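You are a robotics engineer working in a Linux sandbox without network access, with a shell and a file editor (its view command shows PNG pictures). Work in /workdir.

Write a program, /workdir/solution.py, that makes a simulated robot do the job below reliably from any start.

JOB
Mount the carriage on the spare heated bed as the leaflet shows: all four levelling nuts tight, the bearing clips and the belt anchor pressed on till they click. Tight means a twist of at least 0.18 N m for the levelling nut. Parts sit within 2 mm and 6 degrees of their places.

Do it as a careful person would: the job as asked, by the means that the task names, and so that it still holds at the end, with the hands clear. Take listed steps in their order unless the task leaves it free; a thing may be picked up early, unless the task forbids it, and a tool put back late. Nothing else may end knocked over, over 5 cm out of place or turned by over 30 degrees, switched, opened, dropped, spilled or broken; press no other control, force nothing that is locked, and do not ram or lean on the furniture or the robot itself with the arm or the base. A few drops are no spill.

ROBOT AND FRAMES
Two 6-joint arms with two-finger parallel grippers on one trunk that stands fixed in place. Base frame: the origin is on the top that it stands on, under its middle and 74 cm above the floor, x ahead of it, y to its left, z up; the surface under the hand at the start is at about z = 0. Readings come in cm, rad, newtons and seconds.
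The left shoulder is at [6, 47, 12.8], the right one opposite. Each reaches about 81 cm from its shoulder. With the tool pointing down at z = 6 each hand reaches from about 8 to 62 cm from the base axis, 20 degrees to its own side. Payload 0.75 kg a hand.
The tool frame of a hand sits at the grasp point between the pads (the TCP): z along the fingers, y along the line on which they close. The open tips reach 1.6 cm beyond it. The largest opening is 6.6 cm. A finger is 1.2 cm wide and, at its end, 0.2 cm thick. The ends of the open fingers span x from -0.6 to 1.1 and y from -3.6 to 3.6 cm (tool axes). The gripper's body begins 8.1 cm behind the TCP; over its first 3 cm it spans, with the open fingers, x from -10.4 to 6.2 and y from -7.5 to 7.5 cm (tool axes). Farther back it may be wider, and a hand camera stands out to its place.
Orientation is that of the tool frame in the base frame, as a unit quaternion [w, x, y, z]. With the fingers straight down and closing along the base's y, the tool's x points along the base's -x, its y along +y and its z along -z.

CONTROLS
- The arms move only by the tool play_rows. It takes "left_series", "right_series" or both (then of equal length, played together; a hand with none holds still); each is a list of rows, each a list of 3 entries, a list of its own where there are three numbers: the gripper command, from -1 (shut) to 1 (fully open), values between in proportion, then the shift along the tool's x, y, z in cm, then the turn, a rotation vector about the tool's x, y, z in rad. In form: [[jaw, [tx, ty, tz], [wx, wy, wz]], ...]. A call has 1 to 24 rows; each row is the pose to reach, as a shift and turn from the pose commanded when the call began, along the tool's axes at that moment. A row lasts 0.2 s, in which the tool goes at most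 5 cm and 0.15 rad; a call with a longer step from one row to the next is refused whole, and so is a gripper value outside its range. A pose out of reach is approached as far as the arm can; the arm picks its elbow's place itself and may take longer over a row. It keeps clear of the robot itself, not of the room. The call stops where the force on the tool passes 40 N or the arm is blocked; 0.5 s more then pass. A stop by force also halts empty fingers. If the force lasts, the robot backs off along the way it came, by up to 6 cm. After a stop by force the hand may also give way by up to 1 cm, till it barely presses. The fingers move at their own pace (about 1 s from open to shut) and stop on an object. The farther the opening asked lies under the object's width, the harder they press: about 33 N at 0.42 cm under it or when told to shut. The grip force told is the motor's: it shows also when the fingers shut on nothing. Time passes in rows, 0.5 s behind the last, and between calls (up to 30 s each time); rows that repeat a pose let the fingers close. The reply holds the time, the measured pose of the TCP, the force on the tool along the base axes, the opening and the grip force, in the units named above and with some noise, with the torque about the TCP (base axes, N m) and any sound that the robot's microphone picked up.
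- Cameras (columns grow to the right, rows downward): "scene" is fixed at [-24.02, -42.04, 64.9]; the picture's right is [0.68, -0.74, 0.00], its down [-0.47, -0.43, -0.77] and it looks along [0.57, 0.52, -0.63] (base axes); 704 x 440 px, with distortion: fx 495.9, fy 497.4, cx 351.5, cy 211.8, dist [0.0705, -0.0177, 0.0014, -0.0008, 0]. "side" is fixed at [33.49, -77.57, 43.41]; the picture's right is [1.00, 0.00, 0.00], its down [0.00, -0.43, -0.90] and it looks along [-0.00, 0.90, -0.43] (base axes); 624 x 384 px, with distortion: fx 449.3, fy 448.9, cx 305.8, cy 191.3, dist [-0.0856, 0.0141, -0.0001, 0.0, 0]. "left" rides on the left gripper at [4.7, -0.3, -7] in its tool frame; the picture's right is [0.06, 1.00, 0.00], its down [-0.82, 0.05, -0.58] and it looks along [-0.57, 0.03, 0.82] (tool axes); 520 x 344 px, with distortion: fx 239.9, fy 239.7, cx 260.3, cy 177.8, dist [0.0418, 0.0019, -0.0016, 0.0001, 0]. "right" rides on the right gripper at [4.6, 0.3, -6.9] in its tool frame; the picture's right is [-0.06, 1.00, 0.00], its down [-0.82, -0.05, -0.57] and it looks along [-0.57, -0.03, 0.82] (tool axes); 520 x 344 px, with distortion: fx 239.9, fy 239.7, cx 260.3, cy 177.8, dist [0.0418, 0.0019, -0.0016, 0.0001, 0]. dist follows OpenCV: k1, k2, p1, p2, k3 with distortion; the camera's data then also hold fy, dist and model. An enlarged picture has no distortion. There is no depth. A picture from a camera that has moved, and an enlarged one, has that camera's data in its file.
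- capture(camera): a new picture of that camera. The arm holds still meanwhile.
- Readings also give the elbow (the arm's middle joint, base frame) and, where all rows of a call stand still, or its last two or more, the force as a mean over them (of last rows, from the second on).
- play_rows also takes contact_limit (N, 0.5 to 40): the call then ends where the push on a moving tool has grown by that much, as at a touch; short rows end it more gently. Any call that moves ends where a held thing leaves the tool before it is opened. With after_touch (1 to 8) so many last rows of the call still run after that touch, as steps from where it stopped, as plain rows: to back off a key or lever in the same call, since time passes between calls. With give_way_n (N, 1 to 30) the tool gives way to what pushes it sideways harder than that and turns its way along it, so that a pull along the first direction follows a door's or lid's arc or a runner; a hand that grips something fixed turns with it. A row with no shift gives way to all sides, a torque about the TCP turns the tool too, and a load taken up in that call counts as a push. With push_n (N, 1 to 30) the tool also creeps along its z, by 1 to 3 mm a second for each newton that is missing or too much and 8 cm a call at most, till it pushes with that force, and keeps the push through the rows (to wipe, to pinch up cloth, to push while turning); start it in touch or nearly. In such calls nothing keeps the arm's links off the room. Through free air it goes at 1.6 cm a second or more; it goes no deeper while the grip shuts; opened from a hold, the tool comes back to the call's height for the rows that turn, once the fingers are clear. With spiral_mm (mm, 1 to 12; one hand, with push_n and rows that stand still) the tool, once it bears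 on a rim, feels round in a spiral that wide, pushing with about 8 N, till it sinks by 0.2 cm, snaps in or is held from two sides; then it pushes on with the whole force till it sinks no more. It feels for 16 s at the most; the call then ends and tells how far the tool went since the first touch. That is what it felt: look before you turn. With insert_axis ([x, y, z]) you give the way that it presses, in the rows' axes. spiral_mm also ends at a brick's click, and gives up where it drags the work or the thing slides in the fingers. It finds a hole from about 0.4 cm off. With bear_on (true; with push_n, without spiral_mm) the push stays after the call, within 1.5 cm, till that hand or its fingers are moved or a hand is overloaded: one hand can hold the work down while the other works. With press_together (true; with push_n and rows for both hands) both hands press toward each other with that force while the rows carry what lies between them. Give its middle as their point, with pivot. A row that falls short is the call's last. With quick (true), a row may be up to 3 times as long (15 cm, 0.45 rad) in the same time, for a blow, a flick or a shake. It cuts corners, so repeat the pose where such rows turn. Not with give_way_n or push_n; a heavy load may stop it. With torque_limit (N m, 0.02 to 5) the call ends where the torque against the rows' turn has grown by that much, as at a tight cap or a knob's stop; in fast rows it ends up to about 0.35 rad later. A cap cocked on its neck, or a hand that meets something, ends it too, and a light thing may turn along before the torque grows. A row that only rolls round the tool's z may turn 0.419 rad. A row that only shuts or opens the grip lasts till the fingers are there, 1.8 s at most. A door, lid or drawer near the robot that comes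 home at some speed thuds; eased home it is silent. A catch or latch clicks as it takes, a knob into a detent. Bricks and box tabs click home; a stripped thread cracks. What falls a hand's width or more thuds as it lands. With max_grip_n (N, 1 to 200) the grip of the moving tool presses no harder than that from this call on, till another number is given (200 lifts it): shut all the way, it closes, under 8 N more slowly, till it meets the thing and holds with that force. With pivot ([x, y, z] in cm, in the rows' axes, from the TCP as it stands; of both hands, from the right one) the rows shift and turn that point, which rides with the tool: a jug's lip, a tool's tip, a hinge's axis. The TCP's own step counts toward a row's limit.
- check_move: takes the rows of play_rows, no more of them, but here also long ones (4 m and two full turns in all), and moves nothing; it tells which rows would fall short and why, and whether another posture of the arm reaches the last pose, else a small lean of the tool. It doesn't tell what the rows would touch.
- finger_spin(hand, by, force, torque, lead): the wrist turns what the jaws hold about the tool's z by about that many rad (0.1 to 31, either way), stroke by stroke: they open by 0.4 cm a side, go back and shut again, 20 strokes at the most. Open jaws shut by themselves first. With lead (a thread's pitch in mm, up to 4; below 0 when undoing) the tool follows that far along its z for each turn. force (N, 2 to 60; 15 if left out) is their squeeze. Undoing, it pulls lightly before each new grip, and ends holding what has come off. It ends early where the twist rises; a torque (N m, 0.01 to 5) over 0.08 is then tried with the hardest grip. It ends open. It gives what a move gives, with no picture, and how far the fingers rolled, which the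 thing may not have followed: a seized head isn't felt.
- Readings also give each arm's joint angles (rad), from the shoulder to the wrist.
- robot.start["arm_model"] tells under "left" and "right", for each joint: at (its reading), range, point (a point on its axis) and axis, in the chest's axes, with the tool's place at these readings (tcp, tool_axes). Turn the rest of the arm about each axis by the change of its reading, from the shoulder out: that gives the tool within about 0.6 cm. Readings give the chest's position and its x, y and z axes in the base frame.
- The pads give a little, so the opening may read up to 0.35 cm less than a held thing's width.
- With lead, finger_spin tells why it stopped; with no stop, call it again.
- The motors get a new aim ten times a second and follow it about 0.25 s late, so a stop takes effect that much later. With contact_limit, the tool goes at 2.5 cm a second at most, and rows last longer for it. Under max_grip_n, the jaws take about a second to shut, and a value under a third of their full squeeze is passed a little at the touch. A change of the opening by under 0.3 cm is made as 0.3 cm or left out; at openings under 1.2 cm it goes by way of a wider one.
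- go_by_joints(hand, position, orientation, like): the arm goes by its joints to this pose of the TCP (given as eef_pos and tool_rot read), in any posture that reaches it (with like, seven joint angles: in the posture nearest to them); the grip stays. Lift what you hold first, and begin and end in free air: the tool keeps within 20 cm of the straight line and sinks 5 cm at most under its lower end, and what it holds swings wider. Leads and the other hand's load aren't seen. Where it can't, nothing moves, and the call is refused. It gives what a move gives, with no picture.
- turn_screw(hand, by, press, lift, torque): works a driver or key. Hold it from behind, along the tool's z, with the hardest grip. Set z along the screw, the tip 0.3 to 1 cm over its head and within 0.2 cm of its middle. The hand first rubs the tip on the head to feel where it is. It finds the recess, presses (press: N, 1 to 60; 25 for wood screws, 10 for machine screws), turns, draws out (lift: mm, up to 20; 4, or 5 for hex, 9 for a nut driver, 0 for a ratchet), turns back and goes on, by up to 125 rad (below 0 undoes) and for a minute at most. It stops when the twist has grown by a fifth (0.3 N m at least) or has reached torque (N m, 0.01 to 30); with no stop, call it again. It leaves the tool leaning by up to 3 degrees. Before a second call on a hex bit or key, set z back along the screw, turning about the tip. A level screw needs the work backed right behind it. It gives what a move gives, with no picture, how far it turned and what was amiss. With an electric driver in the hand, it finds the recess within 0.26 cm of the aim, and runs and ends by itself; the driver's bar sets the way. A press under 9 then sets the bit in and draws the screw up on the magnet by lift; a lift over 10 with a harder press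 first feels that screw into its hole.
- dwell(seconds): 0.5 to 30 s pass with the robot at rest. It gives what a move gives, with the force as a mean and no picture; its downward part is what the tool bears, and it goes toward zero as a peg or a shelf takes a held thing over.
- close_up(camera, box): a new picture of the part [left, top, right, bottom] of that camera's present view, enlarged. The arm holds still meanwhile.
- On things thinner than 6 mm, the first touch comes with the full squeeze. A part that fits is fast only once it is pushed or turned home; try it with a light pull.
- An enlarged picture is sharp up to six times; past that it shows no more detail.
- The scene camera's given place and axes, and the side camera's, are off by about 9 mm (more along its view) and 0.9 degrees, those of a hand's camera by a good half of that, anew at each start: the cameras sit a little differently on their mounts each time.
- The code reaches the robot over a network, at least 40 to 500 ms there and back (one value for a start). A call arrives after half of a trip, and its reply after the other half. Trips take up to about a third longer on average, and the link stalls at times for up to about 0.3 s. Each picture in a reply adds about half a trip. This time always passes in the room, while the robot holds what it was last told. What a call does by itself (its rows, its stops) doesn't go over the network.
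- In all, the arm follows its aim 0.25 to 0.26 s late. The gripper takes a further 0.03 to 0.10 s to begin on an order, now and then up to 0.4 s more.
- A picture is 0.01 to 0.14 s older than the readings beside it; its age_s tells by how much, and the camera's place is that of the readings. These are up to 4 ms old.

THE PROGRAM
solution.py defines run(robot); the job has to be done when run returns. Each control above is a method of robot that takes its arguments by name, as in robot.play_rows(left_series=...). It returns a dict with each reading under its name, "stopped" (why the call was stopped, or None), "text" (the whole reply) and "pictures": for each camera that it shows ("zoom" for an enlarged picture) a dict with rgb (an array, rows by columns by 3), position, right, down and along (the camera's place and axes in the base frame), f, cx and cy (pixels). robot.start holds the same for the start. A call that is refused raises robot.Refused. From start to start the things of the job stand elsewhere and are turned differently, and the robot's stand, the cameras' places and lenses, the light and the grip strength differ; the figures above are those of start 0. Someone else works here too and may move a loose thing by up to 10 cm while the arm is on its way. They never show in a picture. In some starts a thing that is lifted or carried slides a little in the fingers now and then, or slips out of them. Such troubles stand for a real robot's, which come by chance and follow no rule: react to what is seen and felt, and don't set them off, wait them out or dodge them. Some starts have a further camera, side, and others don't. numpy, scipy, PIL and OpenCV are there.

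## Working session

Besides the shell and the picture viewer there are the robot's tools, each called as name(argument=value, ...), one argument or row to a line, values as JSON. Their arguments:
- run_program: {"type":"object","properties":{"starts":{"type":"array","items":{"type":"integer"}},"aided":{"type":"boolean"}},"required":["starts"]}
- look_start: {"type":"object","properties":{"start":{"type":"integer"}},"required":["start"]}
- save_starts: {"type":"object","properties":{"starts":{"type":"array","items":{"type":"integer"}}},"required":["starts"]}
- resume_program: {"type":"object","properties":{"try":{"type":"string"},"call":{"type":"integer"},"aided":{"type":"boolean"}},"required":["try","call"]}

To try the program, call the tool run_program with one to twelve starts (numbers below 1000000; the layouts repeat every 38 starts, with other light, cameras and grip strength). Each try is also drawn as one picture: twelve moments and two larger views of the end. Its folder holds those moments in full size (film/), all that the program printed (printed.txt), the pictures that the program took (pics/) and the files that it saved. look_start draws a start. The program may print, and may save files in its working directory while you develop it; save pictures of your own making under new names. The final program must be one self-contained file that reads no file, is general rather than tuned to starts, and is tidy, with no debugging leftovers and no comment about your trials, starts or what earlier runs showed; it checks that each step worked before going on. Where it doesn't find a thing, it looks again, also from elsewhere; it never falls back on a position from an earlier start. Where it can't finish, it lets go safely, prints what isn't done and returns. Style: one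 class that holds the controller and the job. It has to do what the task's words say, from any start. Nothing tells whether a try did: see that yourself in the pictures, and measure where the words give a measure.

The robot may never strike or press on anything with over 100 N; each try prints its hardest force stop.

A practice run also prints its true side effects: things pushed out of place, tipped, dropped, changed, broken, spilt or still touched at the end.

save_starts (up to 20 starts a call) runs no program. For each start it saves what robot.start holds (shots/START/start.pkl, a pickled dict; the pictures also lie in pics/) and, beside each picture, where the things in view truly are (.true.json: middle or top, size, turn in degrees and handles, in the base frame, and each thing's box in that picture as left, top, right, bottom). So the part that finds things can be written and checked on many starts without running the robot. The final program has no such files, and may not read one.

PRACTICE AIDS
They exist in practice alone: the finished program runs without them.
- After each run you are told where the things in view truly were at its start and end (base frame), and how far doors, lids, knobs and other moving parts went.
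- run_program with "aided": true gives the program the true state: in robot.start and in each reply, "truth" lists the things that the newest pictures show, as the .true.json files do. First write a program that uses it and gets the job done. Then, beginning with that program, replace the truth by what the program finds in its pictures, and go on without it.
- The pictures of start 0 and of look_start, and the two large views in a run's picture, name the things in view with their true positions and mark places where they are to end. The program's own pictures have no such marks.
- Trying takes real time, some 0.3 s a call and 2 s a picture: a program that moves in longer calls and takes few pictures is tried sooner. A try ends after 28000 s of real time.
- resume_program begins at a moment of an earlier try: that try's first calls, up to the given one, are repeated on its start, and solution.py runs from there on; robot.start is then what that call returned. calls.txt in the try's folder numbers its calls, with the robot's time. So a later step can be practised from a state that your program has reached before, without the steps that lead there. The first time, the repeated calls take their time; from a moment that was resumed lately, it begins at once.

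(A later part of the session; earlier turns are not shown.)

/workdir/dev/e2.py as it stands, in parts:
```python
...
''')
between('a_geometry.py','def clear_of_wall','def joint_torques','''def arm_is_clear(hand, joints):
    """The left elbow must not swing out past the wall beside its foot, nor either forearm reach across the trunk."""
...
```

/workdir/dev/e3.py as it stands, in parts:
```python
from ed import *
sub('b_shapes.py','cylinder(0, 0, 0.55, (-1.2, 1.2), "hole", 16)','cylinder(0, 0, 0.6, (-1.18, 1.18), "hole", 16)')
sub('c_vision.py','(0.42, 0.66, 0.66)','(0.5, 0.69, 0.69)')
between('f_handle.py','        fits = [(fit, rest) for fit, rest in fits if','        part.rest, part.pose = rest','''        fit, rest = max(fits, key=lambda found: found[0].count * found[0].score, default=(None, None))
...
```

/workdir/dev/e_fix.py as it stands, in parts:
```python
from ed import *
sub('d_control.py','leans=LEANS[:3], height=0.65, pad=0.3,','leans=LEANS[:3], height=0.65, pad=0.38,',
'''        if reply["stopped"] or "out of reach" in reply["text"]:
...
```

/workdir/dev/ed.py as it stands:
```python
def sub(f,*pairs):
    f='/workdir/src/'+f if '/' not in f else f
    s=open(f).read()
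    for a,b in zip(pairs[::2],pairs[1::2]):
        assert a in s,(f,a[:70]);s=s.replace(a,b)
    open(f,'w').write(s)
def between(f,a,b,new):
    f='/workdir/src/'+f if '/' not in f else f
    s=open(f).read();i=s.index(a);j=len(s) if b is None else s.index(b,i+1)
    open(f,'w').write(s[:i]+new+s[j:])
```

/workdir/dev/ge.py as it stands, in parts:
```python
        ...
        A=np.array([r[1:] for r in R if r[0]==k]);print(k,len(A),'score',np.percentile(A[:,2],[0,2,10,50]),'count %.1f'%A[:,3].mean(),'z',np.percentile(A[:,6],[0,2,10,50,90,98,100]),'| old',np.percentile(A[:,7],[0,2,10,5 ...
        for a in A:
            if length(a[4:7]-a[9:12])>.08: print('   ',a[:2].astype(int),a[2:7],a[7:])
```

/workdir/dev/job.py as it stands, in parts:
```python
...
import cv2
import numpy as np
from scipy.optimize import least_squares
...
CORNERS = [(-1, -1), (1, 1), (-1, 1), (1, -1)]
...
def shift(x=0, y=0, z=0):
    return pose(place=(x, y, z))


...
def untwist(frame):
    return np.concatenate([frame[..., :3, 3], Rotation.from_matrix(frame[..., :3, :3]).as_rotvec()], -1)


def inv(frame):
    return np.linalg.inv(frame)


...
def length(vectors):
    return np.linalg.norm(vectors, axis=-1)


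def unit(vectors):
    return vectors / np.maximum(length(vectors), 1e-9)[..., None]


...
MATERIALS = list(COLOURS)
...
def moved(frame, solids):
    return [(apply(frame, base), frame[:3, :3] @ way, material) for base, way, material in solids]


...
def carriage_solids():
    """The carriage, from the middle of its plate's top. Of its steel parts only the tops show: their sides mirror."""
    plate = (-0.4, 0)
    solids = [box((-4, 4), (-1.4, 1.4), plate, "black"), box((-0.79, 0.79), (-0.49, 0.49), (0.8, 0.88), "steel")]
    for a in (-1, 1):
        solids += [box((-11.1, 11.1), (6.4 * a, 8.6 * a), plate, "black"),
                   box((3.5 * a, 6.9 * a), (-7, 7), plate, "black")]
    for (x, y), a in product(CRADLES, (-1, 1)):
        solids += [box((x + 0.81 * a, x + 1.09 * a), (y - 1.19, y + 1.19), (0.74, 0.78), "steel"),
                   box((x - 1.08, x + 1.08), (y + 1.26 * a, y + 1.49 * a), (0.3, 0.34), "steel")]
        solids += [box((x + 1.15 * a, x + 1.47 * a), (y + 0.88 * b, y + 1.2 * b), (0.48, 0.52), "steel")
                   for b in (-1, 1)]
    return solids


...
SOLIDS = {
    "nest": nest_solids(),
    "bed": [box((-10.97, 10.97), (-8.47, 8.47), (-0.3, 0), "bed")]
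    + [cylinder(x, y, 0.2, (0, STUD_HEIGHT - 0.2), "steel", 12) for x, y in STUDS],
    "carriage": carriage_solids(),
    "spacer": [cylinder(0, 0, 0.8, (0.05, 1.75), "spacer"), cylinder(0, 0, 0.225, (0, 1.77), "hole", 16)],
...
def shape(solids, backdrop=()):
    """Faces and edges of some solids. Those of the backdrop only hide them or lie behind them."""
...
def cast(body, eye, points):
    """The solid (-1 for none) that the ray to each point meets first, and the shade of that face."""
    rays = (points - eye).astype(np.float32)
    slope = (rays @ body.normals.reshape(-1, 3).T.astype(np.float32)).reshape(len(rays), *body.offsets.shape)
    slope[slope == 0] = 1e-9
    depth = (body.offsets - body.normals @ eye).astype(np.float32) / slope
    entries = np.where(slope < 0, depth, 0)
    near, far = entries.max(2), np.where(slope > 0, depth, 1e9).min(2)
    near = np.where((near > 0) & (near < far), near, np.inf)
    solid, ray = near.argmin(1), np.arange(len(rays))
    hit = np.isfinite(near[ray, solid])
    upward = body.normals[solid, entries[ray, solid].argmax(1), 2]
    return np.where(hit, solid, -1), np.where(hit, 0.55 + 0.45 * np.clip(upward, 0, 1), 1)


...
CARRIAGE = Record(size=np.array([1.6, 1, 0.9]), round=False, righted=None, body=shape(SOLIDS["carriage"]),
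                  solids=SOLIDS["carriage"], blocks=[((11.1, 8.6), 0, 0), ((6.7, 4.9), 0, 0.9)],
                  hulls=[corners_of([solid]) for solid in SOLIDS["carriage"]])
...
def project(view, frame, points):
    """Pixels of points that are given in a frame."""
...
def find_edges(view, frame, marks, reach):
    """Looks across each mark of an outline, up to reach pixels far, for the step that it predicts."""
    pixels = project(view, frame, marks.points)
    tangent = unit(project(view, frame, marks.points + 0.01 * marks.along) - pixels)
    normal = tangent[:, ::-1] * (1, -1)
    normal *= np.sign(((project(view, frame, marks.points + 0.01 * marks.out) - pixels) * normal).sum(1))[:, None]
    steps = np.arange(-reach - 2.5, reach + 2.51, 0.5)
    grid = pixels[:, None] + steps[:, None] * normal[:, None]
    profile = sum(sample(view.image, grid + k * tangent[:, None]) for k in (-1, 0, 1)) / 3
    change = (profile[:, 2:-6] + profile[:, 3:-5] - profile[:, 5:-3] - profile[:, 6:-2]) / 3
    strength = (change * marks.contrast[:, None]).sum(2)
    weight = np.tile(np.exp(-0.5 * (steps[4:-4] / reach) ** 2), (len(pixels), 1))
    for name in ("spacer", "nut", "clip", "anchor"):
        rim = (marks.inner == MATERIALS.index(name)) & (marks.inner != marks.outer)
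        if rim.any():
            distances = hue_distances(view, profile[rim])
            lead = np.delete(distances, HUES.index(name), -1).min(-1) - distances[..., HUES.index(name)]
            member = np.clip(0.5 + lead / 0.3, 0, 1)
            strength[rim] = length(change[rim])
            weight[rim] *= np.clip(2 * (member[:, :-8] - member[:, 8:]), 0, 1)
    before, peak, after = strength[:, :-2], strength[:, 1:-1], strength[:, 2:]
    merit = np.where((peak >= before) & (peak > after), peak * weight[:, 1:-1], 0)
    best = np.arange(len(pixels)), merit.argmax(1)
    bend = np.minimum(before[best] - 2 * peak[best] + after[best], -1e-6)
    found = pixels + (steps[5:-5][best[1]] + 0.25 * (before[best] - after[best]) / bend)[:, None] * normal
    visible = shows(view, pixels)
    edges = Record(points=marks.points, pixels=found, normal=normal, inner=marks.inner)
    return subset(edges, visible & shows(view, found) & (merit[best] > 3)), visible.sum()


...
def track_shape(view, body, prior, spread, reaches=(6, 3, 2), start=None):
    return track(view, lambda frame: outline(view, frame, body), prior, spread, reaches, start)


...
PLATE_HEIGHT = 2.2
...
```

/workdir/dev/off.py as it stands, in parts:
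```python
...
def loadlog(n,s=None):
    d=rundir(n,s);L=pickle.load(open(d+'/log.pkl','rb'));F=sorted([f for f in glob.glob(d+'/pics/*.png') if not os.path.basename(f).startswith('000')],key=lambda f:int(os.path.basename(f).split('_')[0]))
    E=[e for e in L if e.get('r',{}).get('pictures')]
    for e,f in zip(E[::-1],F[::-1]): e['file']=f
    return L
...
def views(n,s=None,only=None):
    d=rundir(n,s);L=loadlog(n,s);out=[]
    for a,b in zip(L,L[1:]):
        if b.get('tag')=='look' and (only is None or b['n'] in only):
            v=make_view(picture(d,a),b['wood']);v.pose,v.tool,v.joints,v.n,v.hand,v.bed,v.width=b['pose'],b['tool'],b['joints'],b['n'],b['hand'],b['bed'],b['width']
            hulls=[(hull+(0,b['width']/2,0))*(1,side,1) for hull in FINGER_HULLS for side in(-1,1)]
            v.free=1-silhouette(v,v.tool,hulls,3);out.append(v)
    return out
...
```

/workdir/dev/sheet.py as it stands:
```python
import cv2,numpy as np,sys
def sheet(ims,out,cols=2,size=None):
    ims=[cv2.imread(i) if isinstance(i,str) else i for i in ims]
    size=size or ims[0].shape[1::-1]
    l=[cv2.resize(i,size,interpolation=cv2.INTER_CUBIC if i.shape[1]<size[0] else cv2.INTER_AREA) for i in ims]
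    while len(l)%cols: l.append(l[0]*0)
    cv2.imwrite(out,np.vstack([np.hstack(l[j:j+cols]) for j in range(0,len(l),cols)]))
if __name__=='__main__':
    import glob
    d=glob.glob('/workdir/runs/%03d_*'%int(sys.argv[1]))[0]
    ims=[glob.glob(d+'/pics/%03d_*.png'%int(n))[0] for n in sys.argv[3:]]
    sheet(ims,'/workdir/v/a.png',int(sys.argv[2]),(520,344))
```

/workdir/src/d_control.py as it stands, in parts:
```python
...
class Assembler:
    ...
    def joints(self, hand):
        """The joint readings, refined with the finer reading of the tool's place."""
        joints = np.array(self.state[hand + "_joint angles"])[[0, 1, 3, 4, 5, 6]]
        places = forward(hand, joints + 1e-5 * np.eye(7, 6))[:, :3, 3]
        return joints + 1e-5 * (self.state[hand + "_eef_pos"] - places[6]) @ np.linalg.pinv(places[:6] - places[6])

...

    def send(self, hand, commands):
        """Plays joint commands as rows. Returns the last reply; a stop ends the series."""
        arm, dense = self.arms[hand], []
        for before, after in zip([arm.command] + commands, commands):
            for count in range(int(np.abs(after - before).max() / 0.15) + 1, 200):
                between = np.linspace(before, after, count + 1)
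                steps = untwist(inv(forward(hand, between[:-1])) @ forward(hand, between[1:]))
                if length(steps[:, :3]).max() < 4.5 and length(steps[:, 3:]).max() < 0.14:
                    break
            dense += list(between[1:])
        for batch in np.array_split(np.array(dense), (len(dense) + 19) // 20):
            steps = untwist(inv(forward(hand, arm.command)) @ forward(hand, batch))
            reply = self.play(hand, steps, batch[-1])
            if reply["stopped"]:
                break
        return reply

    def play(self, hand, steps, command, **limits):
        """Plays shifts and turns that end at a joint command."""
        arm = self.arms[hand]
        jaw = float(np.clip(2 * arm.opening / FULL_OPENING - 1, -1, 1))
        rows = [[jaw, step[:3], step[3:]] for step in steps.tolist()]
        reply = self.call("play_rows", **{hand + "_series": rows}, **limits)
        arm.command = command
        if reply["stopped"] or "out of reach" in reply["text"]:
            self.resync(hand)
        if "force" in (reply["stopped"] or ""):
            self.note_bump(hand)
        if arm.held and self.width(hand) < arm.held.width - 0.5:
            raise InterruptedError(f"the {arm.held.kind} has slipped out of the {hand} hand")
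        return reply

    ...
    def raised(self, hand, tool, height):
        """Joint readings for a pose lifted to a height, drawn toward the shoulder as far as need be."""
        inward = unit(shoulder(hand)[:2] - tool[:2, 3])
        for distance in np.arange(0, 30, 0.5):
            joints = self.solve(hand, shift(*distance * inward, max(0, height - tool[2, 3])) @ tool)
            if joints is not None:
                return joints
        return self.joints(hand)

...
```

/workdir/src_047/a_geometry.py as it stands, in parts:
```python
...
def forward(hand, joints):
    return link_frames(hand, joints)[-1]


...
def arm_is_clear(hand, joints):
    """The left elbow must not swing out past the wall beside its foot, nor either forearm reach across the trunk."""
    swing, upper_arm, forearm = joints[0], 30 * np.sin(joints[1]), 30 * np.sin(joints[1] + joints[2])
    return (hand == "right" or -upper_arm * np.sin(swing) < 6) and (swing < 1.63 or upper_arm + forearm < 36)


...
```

View /workdir/v/a.png

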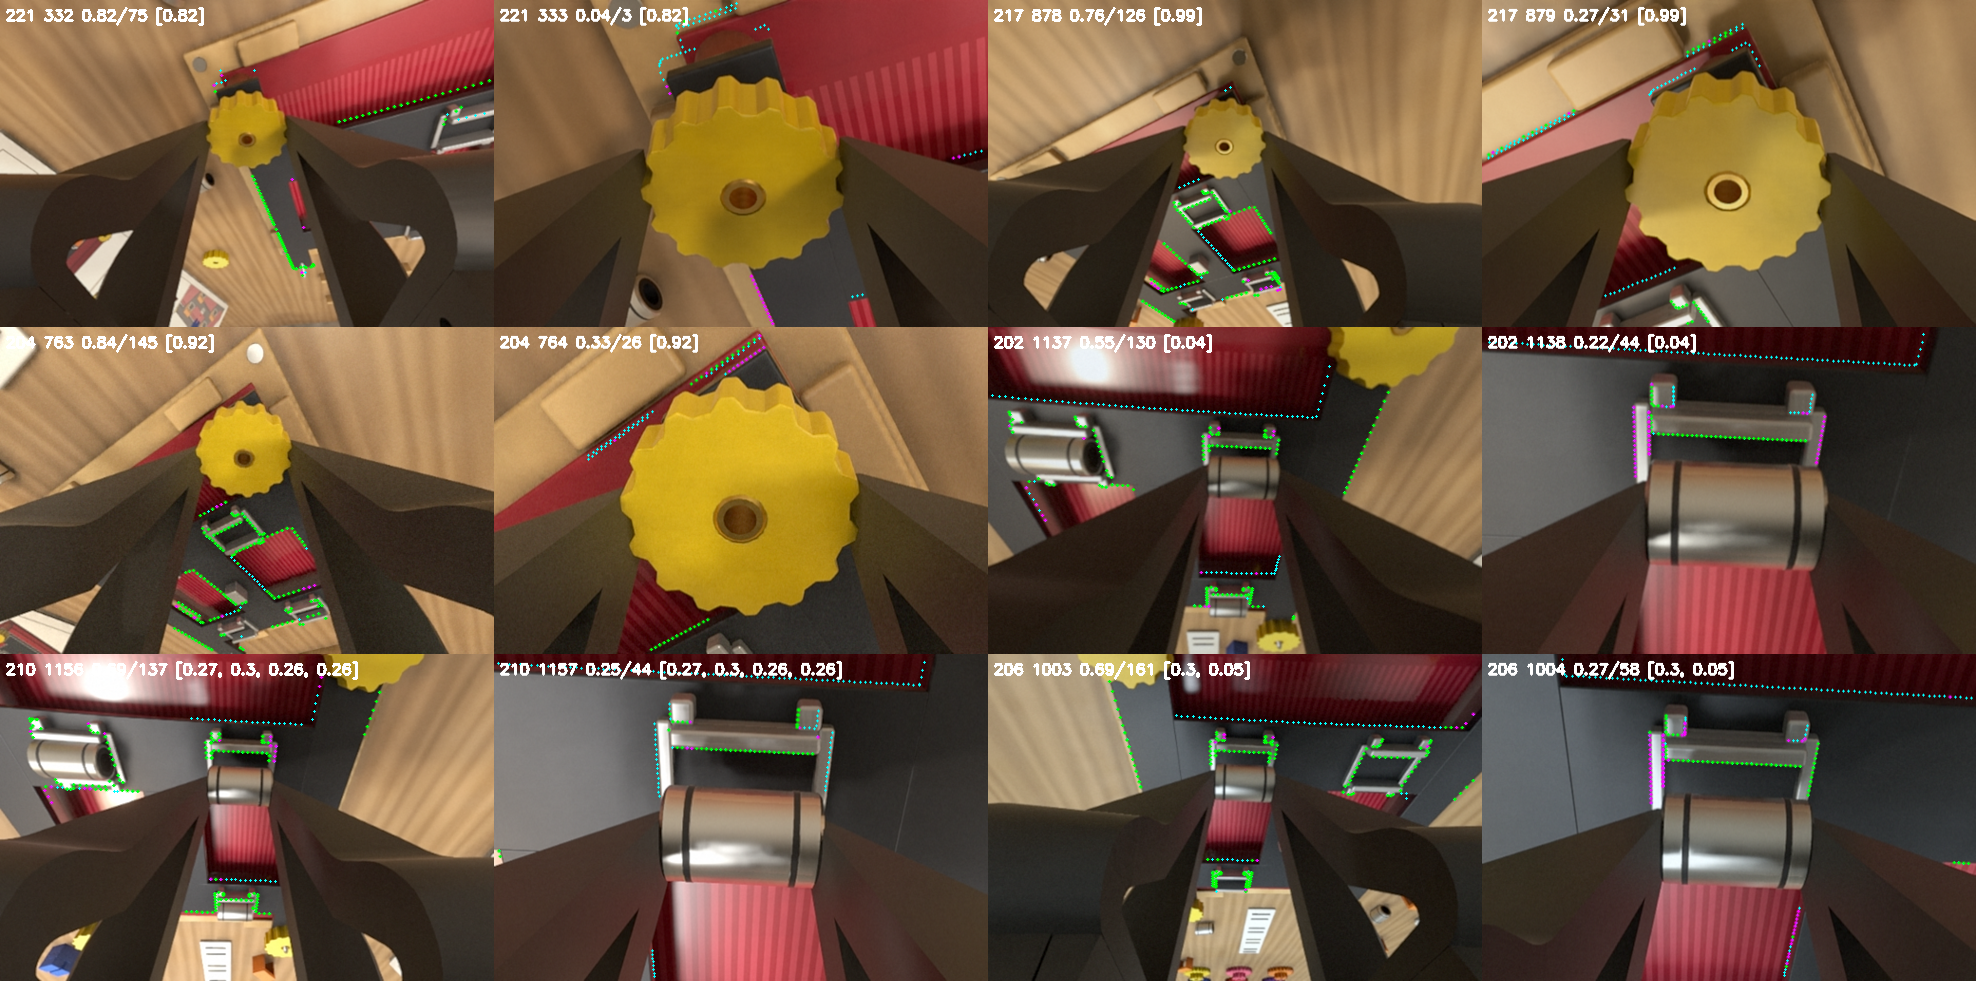

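```bash
cd /workdir/dev; cat > gw.py <<'E'
from off import *
ims=[];rng=np.random.default_rng(int(sys.argv[1]))
F=sorted(glob.glob('/tmp/gd_*.pkl'))
for f in rng.choice(F,6,replace=False):
    C=[c for c in pickle.load(open(f,'rb')) if c['kind'] in('bearing','clip') and c['V'][2].old[0]>.55];c=C[rng.integers(len(C))];v=c['V'][1];v.image=v.image.astype(np.float32)
    k=3;im=cv2.resize(v.image[...,::-1],None,fx=k,fy=k,interpolation=cv2.INTER_CUBIC).clip(0,255);im=(255*(im/255.)**.55).astype(np.uint8)
    w=c['V'][2].old[2]@shift(z=PLATE_HEIGHT)
    for z,col in((0,(0,255,0)),(-.4,(255,255,0))):
        for P in [[(3.5,1.4),(3.5,6.4),(-3.5,6.4),(-3.5,1.4)],[(6.9,6.4),(11.1,6.4),(11.1,8.6),(0,8.6)],[(6.9,6.4),(6.9,0)]]:
            for a,b in CORNERS:
                Q=np.array([(x*a,y*b,z) for x,y in P])
                for p in project(v,w,np.concatenate([np.linspace(s,e,int(length(e-s)*1.5)+1) for s,e in zip(Q,Q[1:])])): cv2.circle(im,tuple(np.round((p+.5)*k-.5).astype(int)),1,col,-1)
    ims.append(im[:480,280:1260])
sheet(ims,'/workdir/v/a.png',2)
E
python gw.py 1
```

```text
(no output)
```

View /workdir/v/a.png

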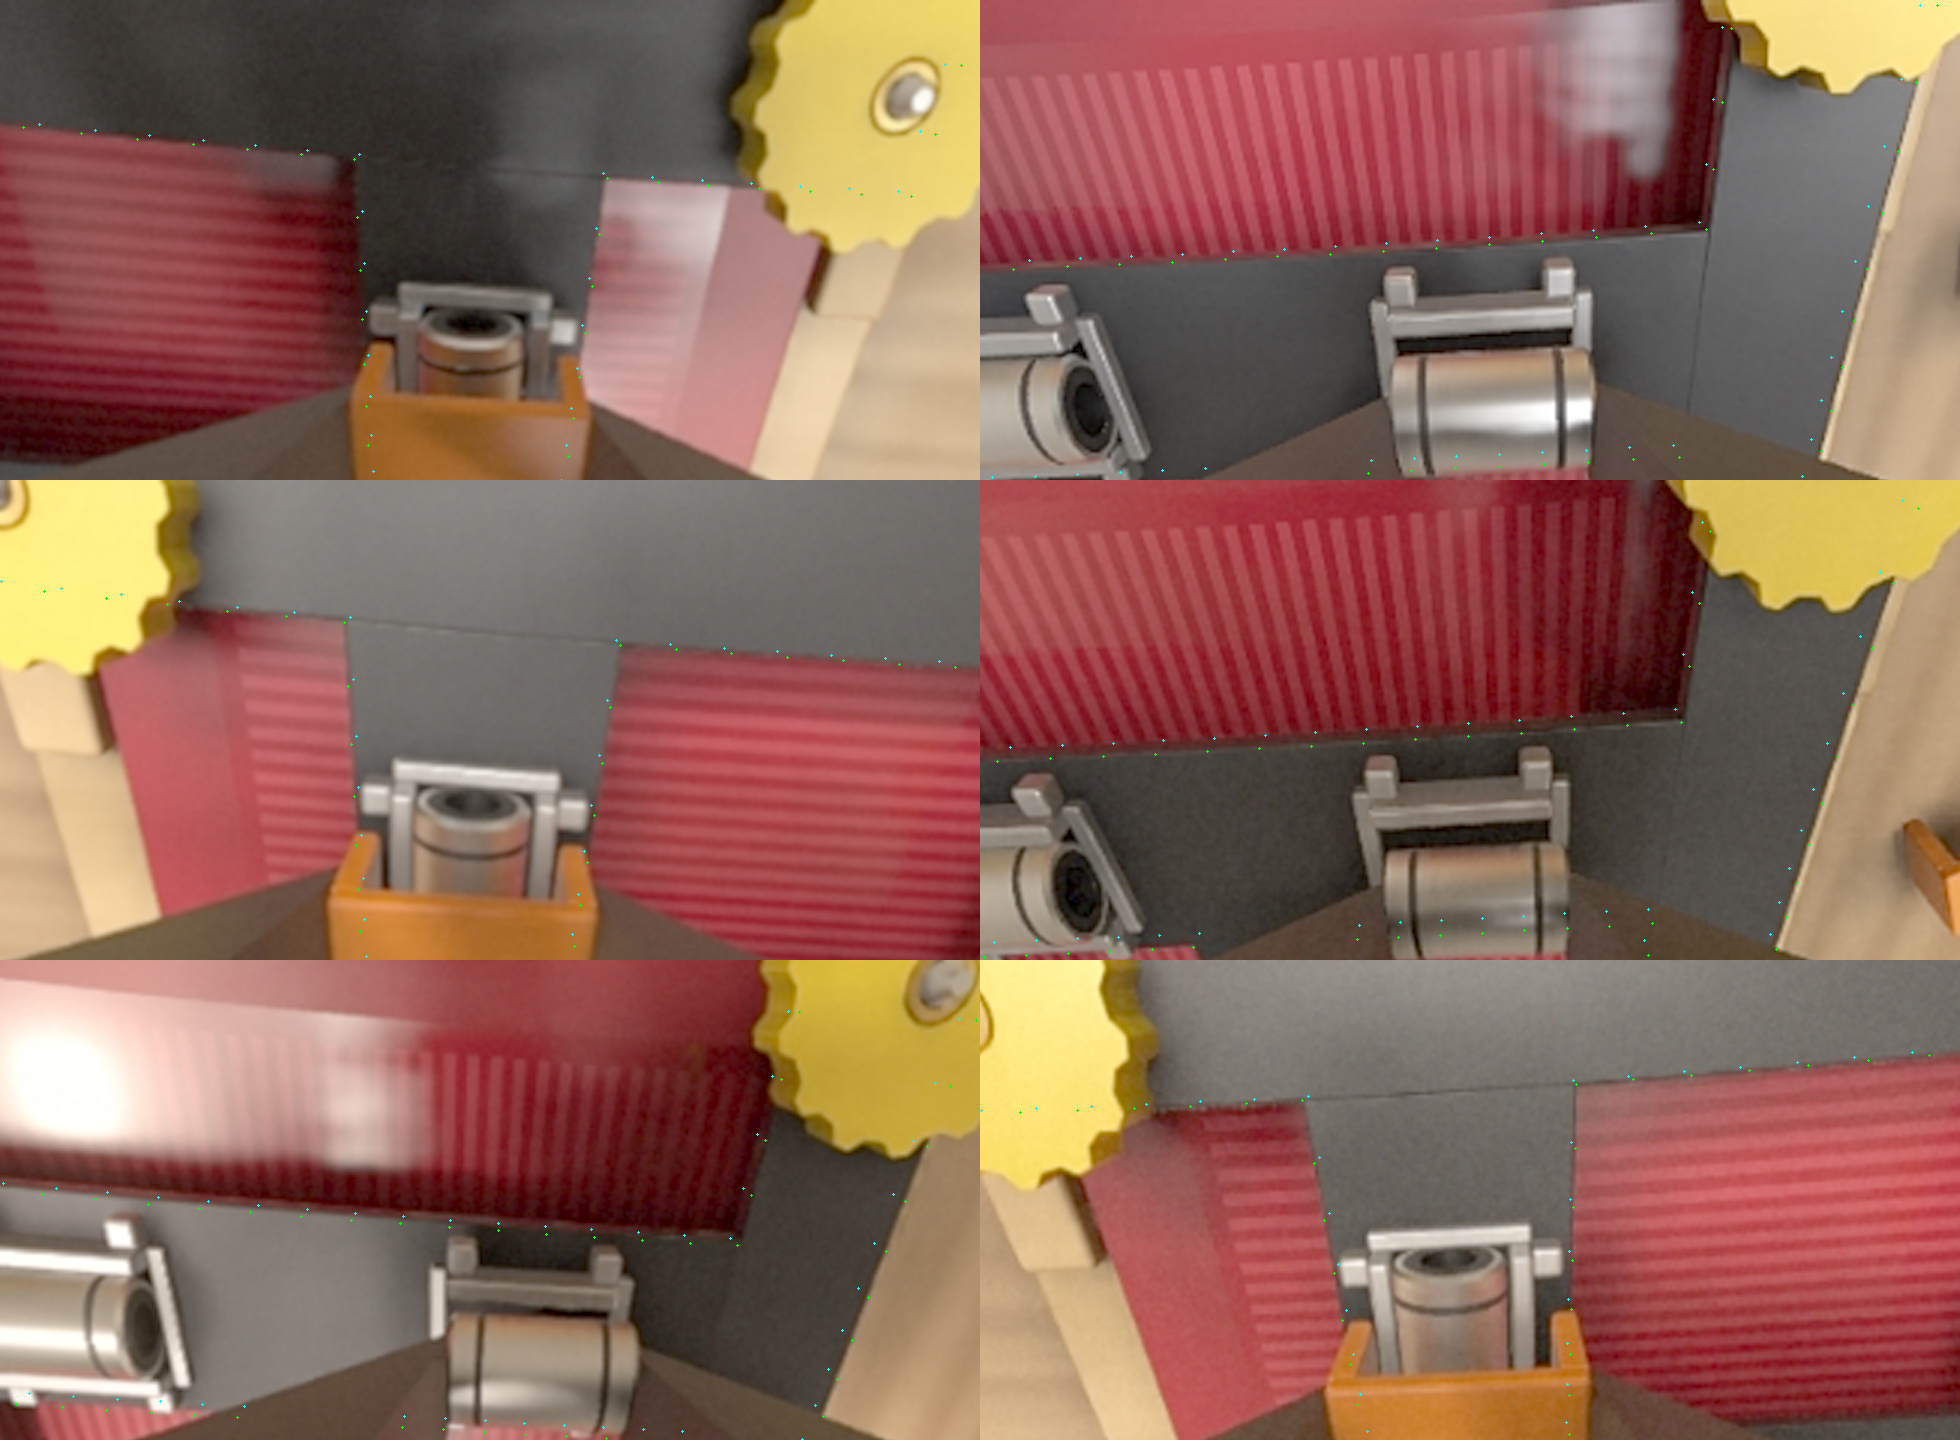

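```bash
cd /workdir/dev; export OMP_NUM_THREADS=1 OPENBLAS_NUM_THREADS=1; sed -i 's/^        for a in A:/        for a in A[:0]:/' ge.py; cp job.py job_base.py
sed -i 's/    plate = (-0.4, 0)/    plate = (-0.04, 0)/' job.py; time python ge.py thin
python - <<'E'
from ed import *
sub('./job.py','''    before, peak, after = strength[:, :-2]''','''    over_bed = (marks.inner == MATERIALS.index("black")) & (marks.outer == MATERIALS.index("bed"))
    red, green = np.moveaxis(profile[over_bed, :, :2], -1, 0)
    redness = (red - green) / (red + green + 20)
    strength[over_bed] = change[over_bed, :, 1] - change[over_bed, :, 0]
    weight[over_bed] *= np.clip(5 * (redness[:, 8:] - redness[:, :-8]), 0, 1) * np.clip(1.5 - 5 * redness[:, :-8], 0, 1)
    before, peak, after = strength[:, :-2]''')
E
python ge.py thinred
```

```text
nut 92 score [0.   0.45 0.58 0.82] count 74.4 z [-0.22 -0.18 -0.1  -0.03  0.04  0.1   0.15] | old [0.   0.26 0.45 0.62] 78.4
bearing 93 score [0.53 0.59 0.65 0.81] count 85.7 z [-0.12 -0.09 -0.06 -0.02  0.    0.03  0.03] | old [0.33 0.36 0.4  0.58] 102.3
clip 92 score [0.55 0.57 0.68 0.81] count 125.9 z [-0.13 -0.1  -0.07 -0.03  0.01  0.03  0.09] | old [0.55 0.57 0.68 0.8 ] 125.6
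anchor 22 score [0.   0.   0.   0.94] count 30.1 z [-0.07 -0.06 -0.05 -0.02 -0.01  0.    0.01] | old [0.26 0.39 0.66 0.84] 61.1
nut 92 score [0.   0.4  0.57 0.81] count 73.9 z [-0.22 -0.18 -0.09 -0.01  0.06  0.1   0.15] | old [0.   0.26 0.45 0.62] 78.4
bearing 93 score [0.54 0.58 0.67 0.82] count 86.1 z [-0.14 -0.09 -0.06 -0.03  0.    0.02  0.03] | old [0.33 0.36 0.4  0.58] 102.3
clip 92 score [0.63 0.64 0.71 0.84] count 129.5 z [-0.14 -0.12 -0.07 -0.03 -0.    0.02  0.07] | old [0.55 0.57 0.68 0.8 ] 125.6
anchor 22 score [0.   0.   0.   0.79] count 25.8 z [-0.07 -0.06 -0.04 -0.02 -0.    0.01  0.01] | old [0.26 0.39 0.66 0.84] 61.1
real	1m24.927s
user	2m20.689s
sys	0m19.696s
```

```bash
cd /workdir/dev; export OMP_NUM_THREADS=1 OPENBLAS_NUM_THREADS=1; sed -i 's/    plate = (-0.04, 0)/    plate = (-0.001, 0)/' job.py; cp job.py job_red.py; python ge.py zerored; cp job_base.py job.py; sed -i 's/    plate = (-0.4, 0)/    plate = (-0.001, 0)/' job.py;  python ge.py zero; cp job_red.py job.py; python gv.py zerored nut,bearing,anchor 1 2
```

```text
nut 92 score [0.17 0.22 0.46 0.62] count 91.6 z [-0.27 -0.16 -0.07  0.02  0.11  0.17  0.25] | old [0.   0.26 0.45 0.62] 78.4
bearing 93 score [0.64 0.74 0.81 0.91] count 245.9 z [-0.12 -0.09 -0.06 -0.02  0.01  0.04  0.05] | old [0.33 0.36 0.4  0.58] 102.3
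clip 92 score [0.62 0.65 0.72 0.83] count 130.3 z [-0.14 -0.11 -0.06 -0.03 -0.01  0.01  0.05] | old [0.55 0.57 0.68 0.8 ] 125.6
anchor 22 score [0.37 0.44 0.58 0.96] count 123.9 z [-0.06 -0.05 -0.04 -0.02  0.01  0.01  0.01] | old [0.26 0.39 0.66 0.84] 61.1
nut 92 score [0.   0.16 0.3  0.62] count 87.7 z [-0.26 -0.25 -0.16 -0.02  0.12  0.32  0.35] | old [0.   0.26 0.45 0.62] 78.4
bearing 93 score [0.1  0.31 0.68 0.86] count 227.1 z [-0.12 -0.08 -0.06 -0.02  0.01  0.04  0.04] | old [0.33 0.36 0.4  0.58] 102.3
clip 92 score [0.55 0.56 0.62 0.77] count 120.5 z [-0.48 -0.32 -0.05 -0.01  0.05  0.1   0.11] | old [0.55 0.57 0.68 0.8 ] 125.6
anchor 22 score [0.79 0.79 0.85 0.94] count 119.4 z [-0.08 -0.07 -0.05 -0.02 -0.01 -0.    0.01] | old [0.26 0.39 0.66 0.84] 61.1
```

View /workdir/v/a.png

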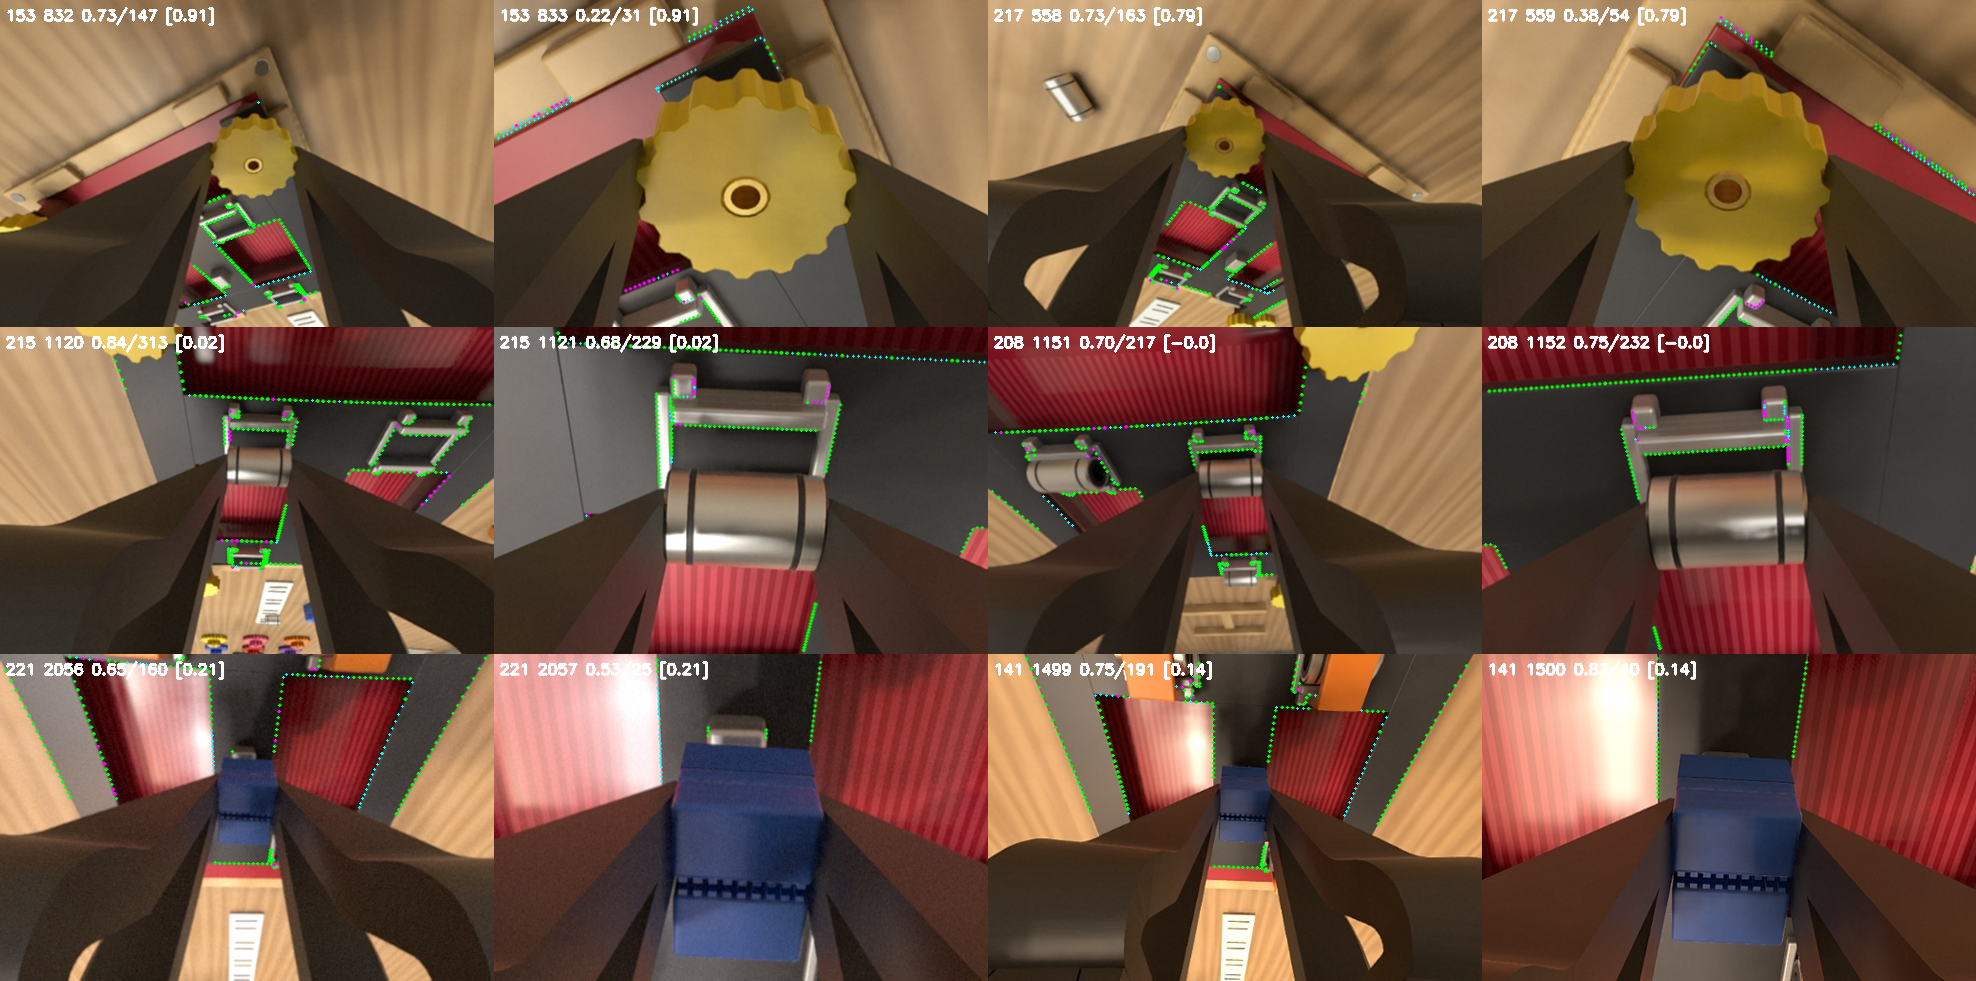

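```bash
cd /workdir/dev; export OMP_NUM_THREADS=1 OPENBLAS_NUM_THREADS=1; cp job_base.py job.py
python - <<'E'
from ed import *
sub('./job.py','''    before, peak, after = strength[:, :-2]''','''    over_bed = (marks.inner == MATERIALS.index("black")) & (marks.outer == MATERIALS.index("bed"))
    red, green = np.moveaxis(profile[over_bed, :-8, :2], -1, 0)
    strength[over_bed] = np.maximum(change[over_bed, :, 1], 0) - change[over_bed, :, 0]
    weight[over_bed] *= np.clip(1.5 - 5 * (red - green) / (red + green + 20), 0, 1)
    before, peak, after = strength[:, :-2]''',
'''    near = np.where((near > 0) & (near < far), near, np.inf)
    solid, ray = near.argmin(1), np.arange(len(rays))
    hit = np.isfinite(near[ray, solid])
    upward = body.normals[solid, entries[ray, solid].argmax(1), 2]
''','''    normals = body.normals[np.arange(len(body.normals)), entries.argmax(2)]
    grazed = ((normals * unit(rays)[:, None]).sum(2) + normals[..., 2] ** 2 * -1 > -float(os.environ["GR"]))
    mirrors = grazed & (body.materials[:-1] == MATERIALS.index("black"))
    near = np.where((near > 0) & (near < far) & ~mirrors, near, np.inf)
    solid, ray = near.argmin(1), np.arange(len(rays))
    hit, upward = np.isfinite(near[ray, solid]), normals[ray, solid, 2]
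''','import numpy as np','import numpy as np, os')
E
for g in 0.0 0.35 0.5 0.65; do echo GR $g; GR=$g python ge.py g$g | cut -d'|' -f1; done
```

```text
GR 0.0
nut 92 score [0.   0.16 0.36 0.63] count 76.6 z [-0.29 -0.2  -0.12 -0.04  0.04  0.1   0.16] 
bearing 93 score [0.11 0.23 0.27 0.61] count 96.3 z [-0.12 -0.1  -0.07 -0.03  0.    0.02  0.02] 
clip 92 score [0.59 0.63 0.7  0.81] count 128.2 z [-0.13 -0.11 -0.06 -0.03  0.    0.02  0.08] 
anchor 22 score [0.11 0.12 0.23 0.84] count 53.5 z [-0.07 -0.06 -0.05 -0.02 -0.    0.01  0.01] 
GR 0.35
nut 92 score [0.   0.23 0.43 0.65] count 78.2 z [-0.24 -0.2  -0.09 -0.02  0.05  0.1   0.14] 
bearing 93 score [0.25 0.39 0.52 0.88] count 151.7 z [-0.12 -0.09 -0.06 -0.02  0.01  0.03  0.05] 
clip 92 score [0.59 0.63 0.7  0.81] count 128.2 z [-0.13 -0.11 -0.06 -0.03  0.    0.02  0.08] 
anchor 22 score [0.74 0.76 0.87 0.96] count 76.2 z [-0.06 -0.06 -0.05 -0.02  0.    0.01  0.01] 
GR 0.5
nut 92 score [0.   0.22 0.47 0.7 ] count 80.9 z [-0.23 -0.16 -0.09 -0.03  0.06  0.12  0.15] 
bearing 93 score [0.65 0.69 0.77 0.88] count 162.6 z [-0.12 -0.09 -0.06 -0.02  0.    0.03  0.05] 
clip 92 score [0.59 0.63 0.7  0.82] count 128.5 z [-0.13 -0.11 -0.06 -0.03  0.    0.02  0.08] 
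anchor 22 score [0.74 0.76 0.87 0.97] count 76.9 z [-0.06 -0.06 -0.05 -0.02  0.    0.01  0.01] 
GR 0.65
nut 92 score [0.2  0.44 0.54 0.7 ] count 83.3 z [-0.23 -0.16 -0.09 -0.02  0.07  0.15  0.2 ] 
bearing 93 score [0.65 0.68 0.76 0.87] count 162.4 z [-0.12 -0.09 -0.06 -0.02  0.    0.03  0.05] 
clip 92 score [0.59 0.61 0.69 0.82] count 127.1 z [-0.11 -0.08 -0.05 -0.02  0.03  0.06  0.11] 
anchor 22 score [0.74 0.8  0.9  0.98] count 77.2 z [-0.06 -0.06 -0.05 -0.02  0.    0.01  0.01] 
```

```bash
cd /workdir/dev; export OMP_NUM_THREADS=1 OPENBLAS_NUM_THREADS=1
python - <<'E'
from ed import *
sub('c_vision.py','''    before, peak, after = strength[:, :-2]''','''    # The black plate ends where red begins, be it in the shade; a step from one red to another is a shadow's edge.
    over_bed = (marks.inner == MATERIALS.index("black")) & (marks.outer == MATERIALS.index("bed"))
    red, green = np.moveaxis(profile[over_bed, :-8, :2], -1, 0)
    strength[over_bed] = np.maximum(change[over_bed, :, 1], 0) - change[over_bed, :, 0]
    weight[over_bed] *= np.clip(1.5 - 5 * (red - green) / (red + green + 20), 0, 1)
    before, peak, after = strength[:, :-2]''')
sub('b_shapes.py','''    near = np.where((near > 0) & (near < far), near, np.inf)
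    solid, ray = near.argmin(1), np.arange(len(rays))
    hit = np.isfinite(near[ray, solid])
    upward = body.normals[solid, entries[ray, solid].argmax(1), 2]
''','''    faces = body.normals[np.arange(len(body.normals)), entries.argmax(2)]
    # Seen at a slant, the sides of the black plate mirror what lies below, as if they weren't there.
    slanted = ((faces * unit(rays)[:, None]).sum(2) > -0.6) & (faces[..., 2] < 0.5)
    mirrors = slanted & (body.materials[:-1] == MATERIALS.index("black"))
    near = np.where((near > 0) & (near < far) & ~mirrors, near, np.inf)
    solid, ray = near.argmin(1), np.arange(len(rays))
    hit, upward = np.isfinite(near[ray, solid]), faces[ray, solid, 2]
''')
E
cat ../src/[a-z]_*.py > job.py
cat > ce.py <<'E'
from off import *
import job, job_base, re
from multiprocessing import Pool
def one(d):
    n,s=int(d[14:17]),int(d.split('start')[1]);L=loadlog(n,s);T=open(d+'/dev.txt').read()
    p=int(re.findall(r'\[(\d+) \d+s\] picked carriage',T)[-1]);m=int(re.findall(r'\[(\d+) \d+s\] misfit carriage',T)[-1])
    looks=[e['n'] for e in L if e.get('tag')=='look'];calls=[x for x in looks if x<p][-2:]+[x for x in looks if x>p][:2]+[m];out=[]
    for i,v in enumerate(views(n,s,calls)):
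        F=[e for e in L if e.get('tag')=='fit' and e['view']==v.n];f=F[0] if i<4 else F[-1];row=[];P=[]
        for J in (job_base,job):
            body=J.CARRIAGE.body
            if i==4: body=J.shape(J.CARRIAGE.solids,J.moved(shift(z=-2.2),J.SOLIDS['bed']))
            g=J.track_shape(v,body,f['pose'],(1,1,.4,.08,.08,.1) if i<2 else (.15,.15,.1,.03,.03,.05),(10,6,3,2));row+=[g.score,g.count];P.append(g.pose)
        out.append(row+list(untwist(inv(P[0])@P[1])*[1,1,1,57,57,57]))
    return out
if __name__=='__main__':
    R=np.array(Pool(2).map(one,sorted(glob.glob('/workdir/runs/04[78]_start*'))))
    for i in range(5): print(i,'min',R[:,i,:4].min(0),'med',np.median(R[:,i,:4],0),'|d| med',np.median(np.abs(R[:,i,4:]),0),'max',np.abs(R[:,i,4:]).max(0))
E
python ce.py
```

```text
multiprocessing.pool.RemoteTraceback: 
"""
Traceback (most recent call last):
  File "/workdir/dev/ce.py", line 6, in one
    p=int(re.findall(r'\[(\d+) \d+s\] picked carriage',T)[-1]);m=int(re.findall(r'\[(\d+) \d+s\] misfit carriage',T)[-1])
          ~~~~~~~~~~~~~~~~~~~~~~~~~~~~~~~~~~~~~~~~~~~~~~~^^^^
IndexError: list index out of range
"""

The above exception was the direct cause of the following exception:

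Traceback (most recent call last):
  File "/workdir/dev/ce.py", line 17, in <module>
    R=np.array(Pool(2).map(one,sorted(glob.glob('/workdir/runs/04[78]_start*'))))
               ~~~~~~~~~~~^^^^^^^^^^^^^^^^^^^^^^^^^^^^^^^^^^^^^^^^^^^^^^^^^^^^^^
IndexError: list index out of range
```

```bash
cd /workdir/dev; export OMP_NUM_THREADS=1 OPENBLAS_NUM_THREADS=1; sed -i "s|sorted(glob.glob('/workdir/runs/04\[78\]_start\*'))|[d for d in sorted(glob.glob('/workdir/runs/04[78]_start*')) if '047_start204' not in d]|" ce.py; python ce.py
```

```text
0 min [  0.64 149.     0.62 147.  ] med [  0.75 239.     0.72 235.  ] |d| med [0.   0.   0.   0.   0.01 0.  ] max [0.07 0.   0.01 0.09 0.4  0.09]
1 min [  0.61 158.     0.58 150.  ] med [  0.72 235.     0.71 232.  ] |d| med [0. 0. 0. 0. 0. 0.] max [0.   0.   0.02 0.04 0.2  0.01]
2 min [ 0.62 74.    0.64 95.  ] med [  0.7  161.     0.71 162.  ] |d| med [0.   0.   0.   0.01 0.02 0.01] max [0.09 0.05 0.12 1.32 0.6  0.05]
3 min [ 0.61 73.    0.63 93.  ] med [  0.69 156.     0.69 160.  ] |d| med [0.   0.   0.03 0.19 0.05 0.01] max [0.1  0.04 0.11 1.21 0.61 0.06]
4 min [  0.69 129.     0.8  174.  ] med [  0.76 228.     0.85 253.  ] |d| med [0.   0.   0.   0.01 0.02 0.01] max [0.02 0.01 0.01 0.07 0.12 0.06]
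```

```bash
cd /workdir/dev; export OMP_NUM_THREADS=1 OPENBLAS_NUM_THREADS=1
python - <<'E'
from ed import *
sub('b_shapes.py','''    # Seen at a slant, the sides of the black plate mirror what lies below, as if they weren't there.
''','''    # Seen at a slant, the sides of the black plate mirror the bed below, as if they weren't there.
''','''(body.materials[:-1] == MATERIALS.index("black"))
''','''(body.materials[:-1] == MATERIALS.index("black")) & (MATERIALS.index("bed") in body.materials)
''')
# reach, series and guards
sub('a_geometry.py','''    """The left elbow must not swing out past the wall beside its foot, nor either forearm reach across the trunk."""
    swing, upper_arm, forearm = joints[0], 30 * np.sin(joints[1]), 30 * np.sin(joints[1] + joints[2])
    return (hand == "right" or -upper_arm * np.sin(swing) < 6) and (swing < 1.63 or upper_arm + forearm < 36)
''','''    """Whether the wrist stays off the arm's foot and the trunk, and the left elbow off the wall beside it."""
    swing, upper_arm, forearm = joints[0], 30 * np.sin(joints[1]), 30 * np.sin(joints[1] + joints[2])
    return (10 < upper_arm + forearm < (np.inf if swing < 1.63 else 36)
            and (hand == "right" or -upper_arm * np.sin(swing) < 6))
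''')
sub('d_control.py','''        """Joint readings for a pose lifted to a height, drawn toward the shoulder as far as need be."""''',
'''        """Joint readings for a pose lifted to a height, moved toward or from the shoulder as far as need be."""''',
'''        for distance in np.arange(0, 30, 0.5):''','''        for distance in sorted(np.arange(-12, 30, 0.5), key=abs):''')
between('d_control.py','    def send(self','    def play(self','''    def send(self, hand, commands):
        """Plays joint commands as rows. Returns the last reply; a stop ends the series."""
        arm = self.arms[hand]
        while True:
            dense = []
            for before, after in zip([arm.command] + commands, commands):
                for count in range(int(np.abs(after - before).max() / 0.15) + 1, 200):
                    between = np.linspace(before, after, count + 1)
                    steps = untwist(inv(forward(hand, between[:-1])) @ forward(hand, between[1:]))
                    if length(steps[:, :3]).max() < 4.5 and length(steps[:, 3:]).max() < 0.14:
                        break
                dense += list(between[1:])
            batch = np.array_split(np.array(dense), (len(dense) + 19) // 20)[0]
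            reply = self.play(hand, untwist(inv(forward(hand, arm.command)) @ forward(hand, batch)), batch[-1])
            commands = dense[len(batch):]
            if reply["stopped"] or "out of reach" in reply["text"] or not commands:
                return reply

''')
E
grep -n "hover(\|out of reach" ../src/*; grep -h "out of reach" ../runs/04[5-8]_start*/dev.txt | wc -l;  grep -c "out of reach" ../runs/04[5-8]_start*/dev.txt | grep -v ":0"; grep -h "out of reach" ../runs/04[5-7]_start*/dev.txt | cut -c1-260 | head
```

```text
../src/d_control.py:100:        """The joint readings at which the tool truly has a pose, or None if it is out of reach.
../src/d_control.py:147:            if reply["stopped"] or "out of reach" in reply["text"] or not commands:
../src/d_control.py:157:        if reply["stopped"] or "out of reach" in reply["text"]:
../src/d_control.py:236:    def hover(self, hand, tool, height):
../src/f_handle.py:144:        self.hover(hand, part.pose @ grip.tool, 0.8)
../src/f_handle.py:230:            self.hover(hand, place @ inv(held.offset), 0.7)
../src/g_place.py:15:        self.hover(hand, work @ seat @ shift(z=level) @ inv(held.offset), 0.8)
../src/g_place.py:108:            self.hover(hand, tool, 1.2)
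12
../runs/046_start154/dev.txt:1
../runs/047_start153/dev.txt:1
../runs/048_start211/dev.txt:10
[482 819s] NOTE play_rows {'left hand out of reach, approached as far as the arm can': "row 11 (row 11: the arm would meet the robot's body; short by 0.6 cm and 0.0 rad)"}
[169 290s] NOTE play_rows {'left hand out of reach, approached as far as the arm can': "row 7 (row 7: the arm would meet the robot's body; short by 2.6 cm and 0.0 rad)"}
```

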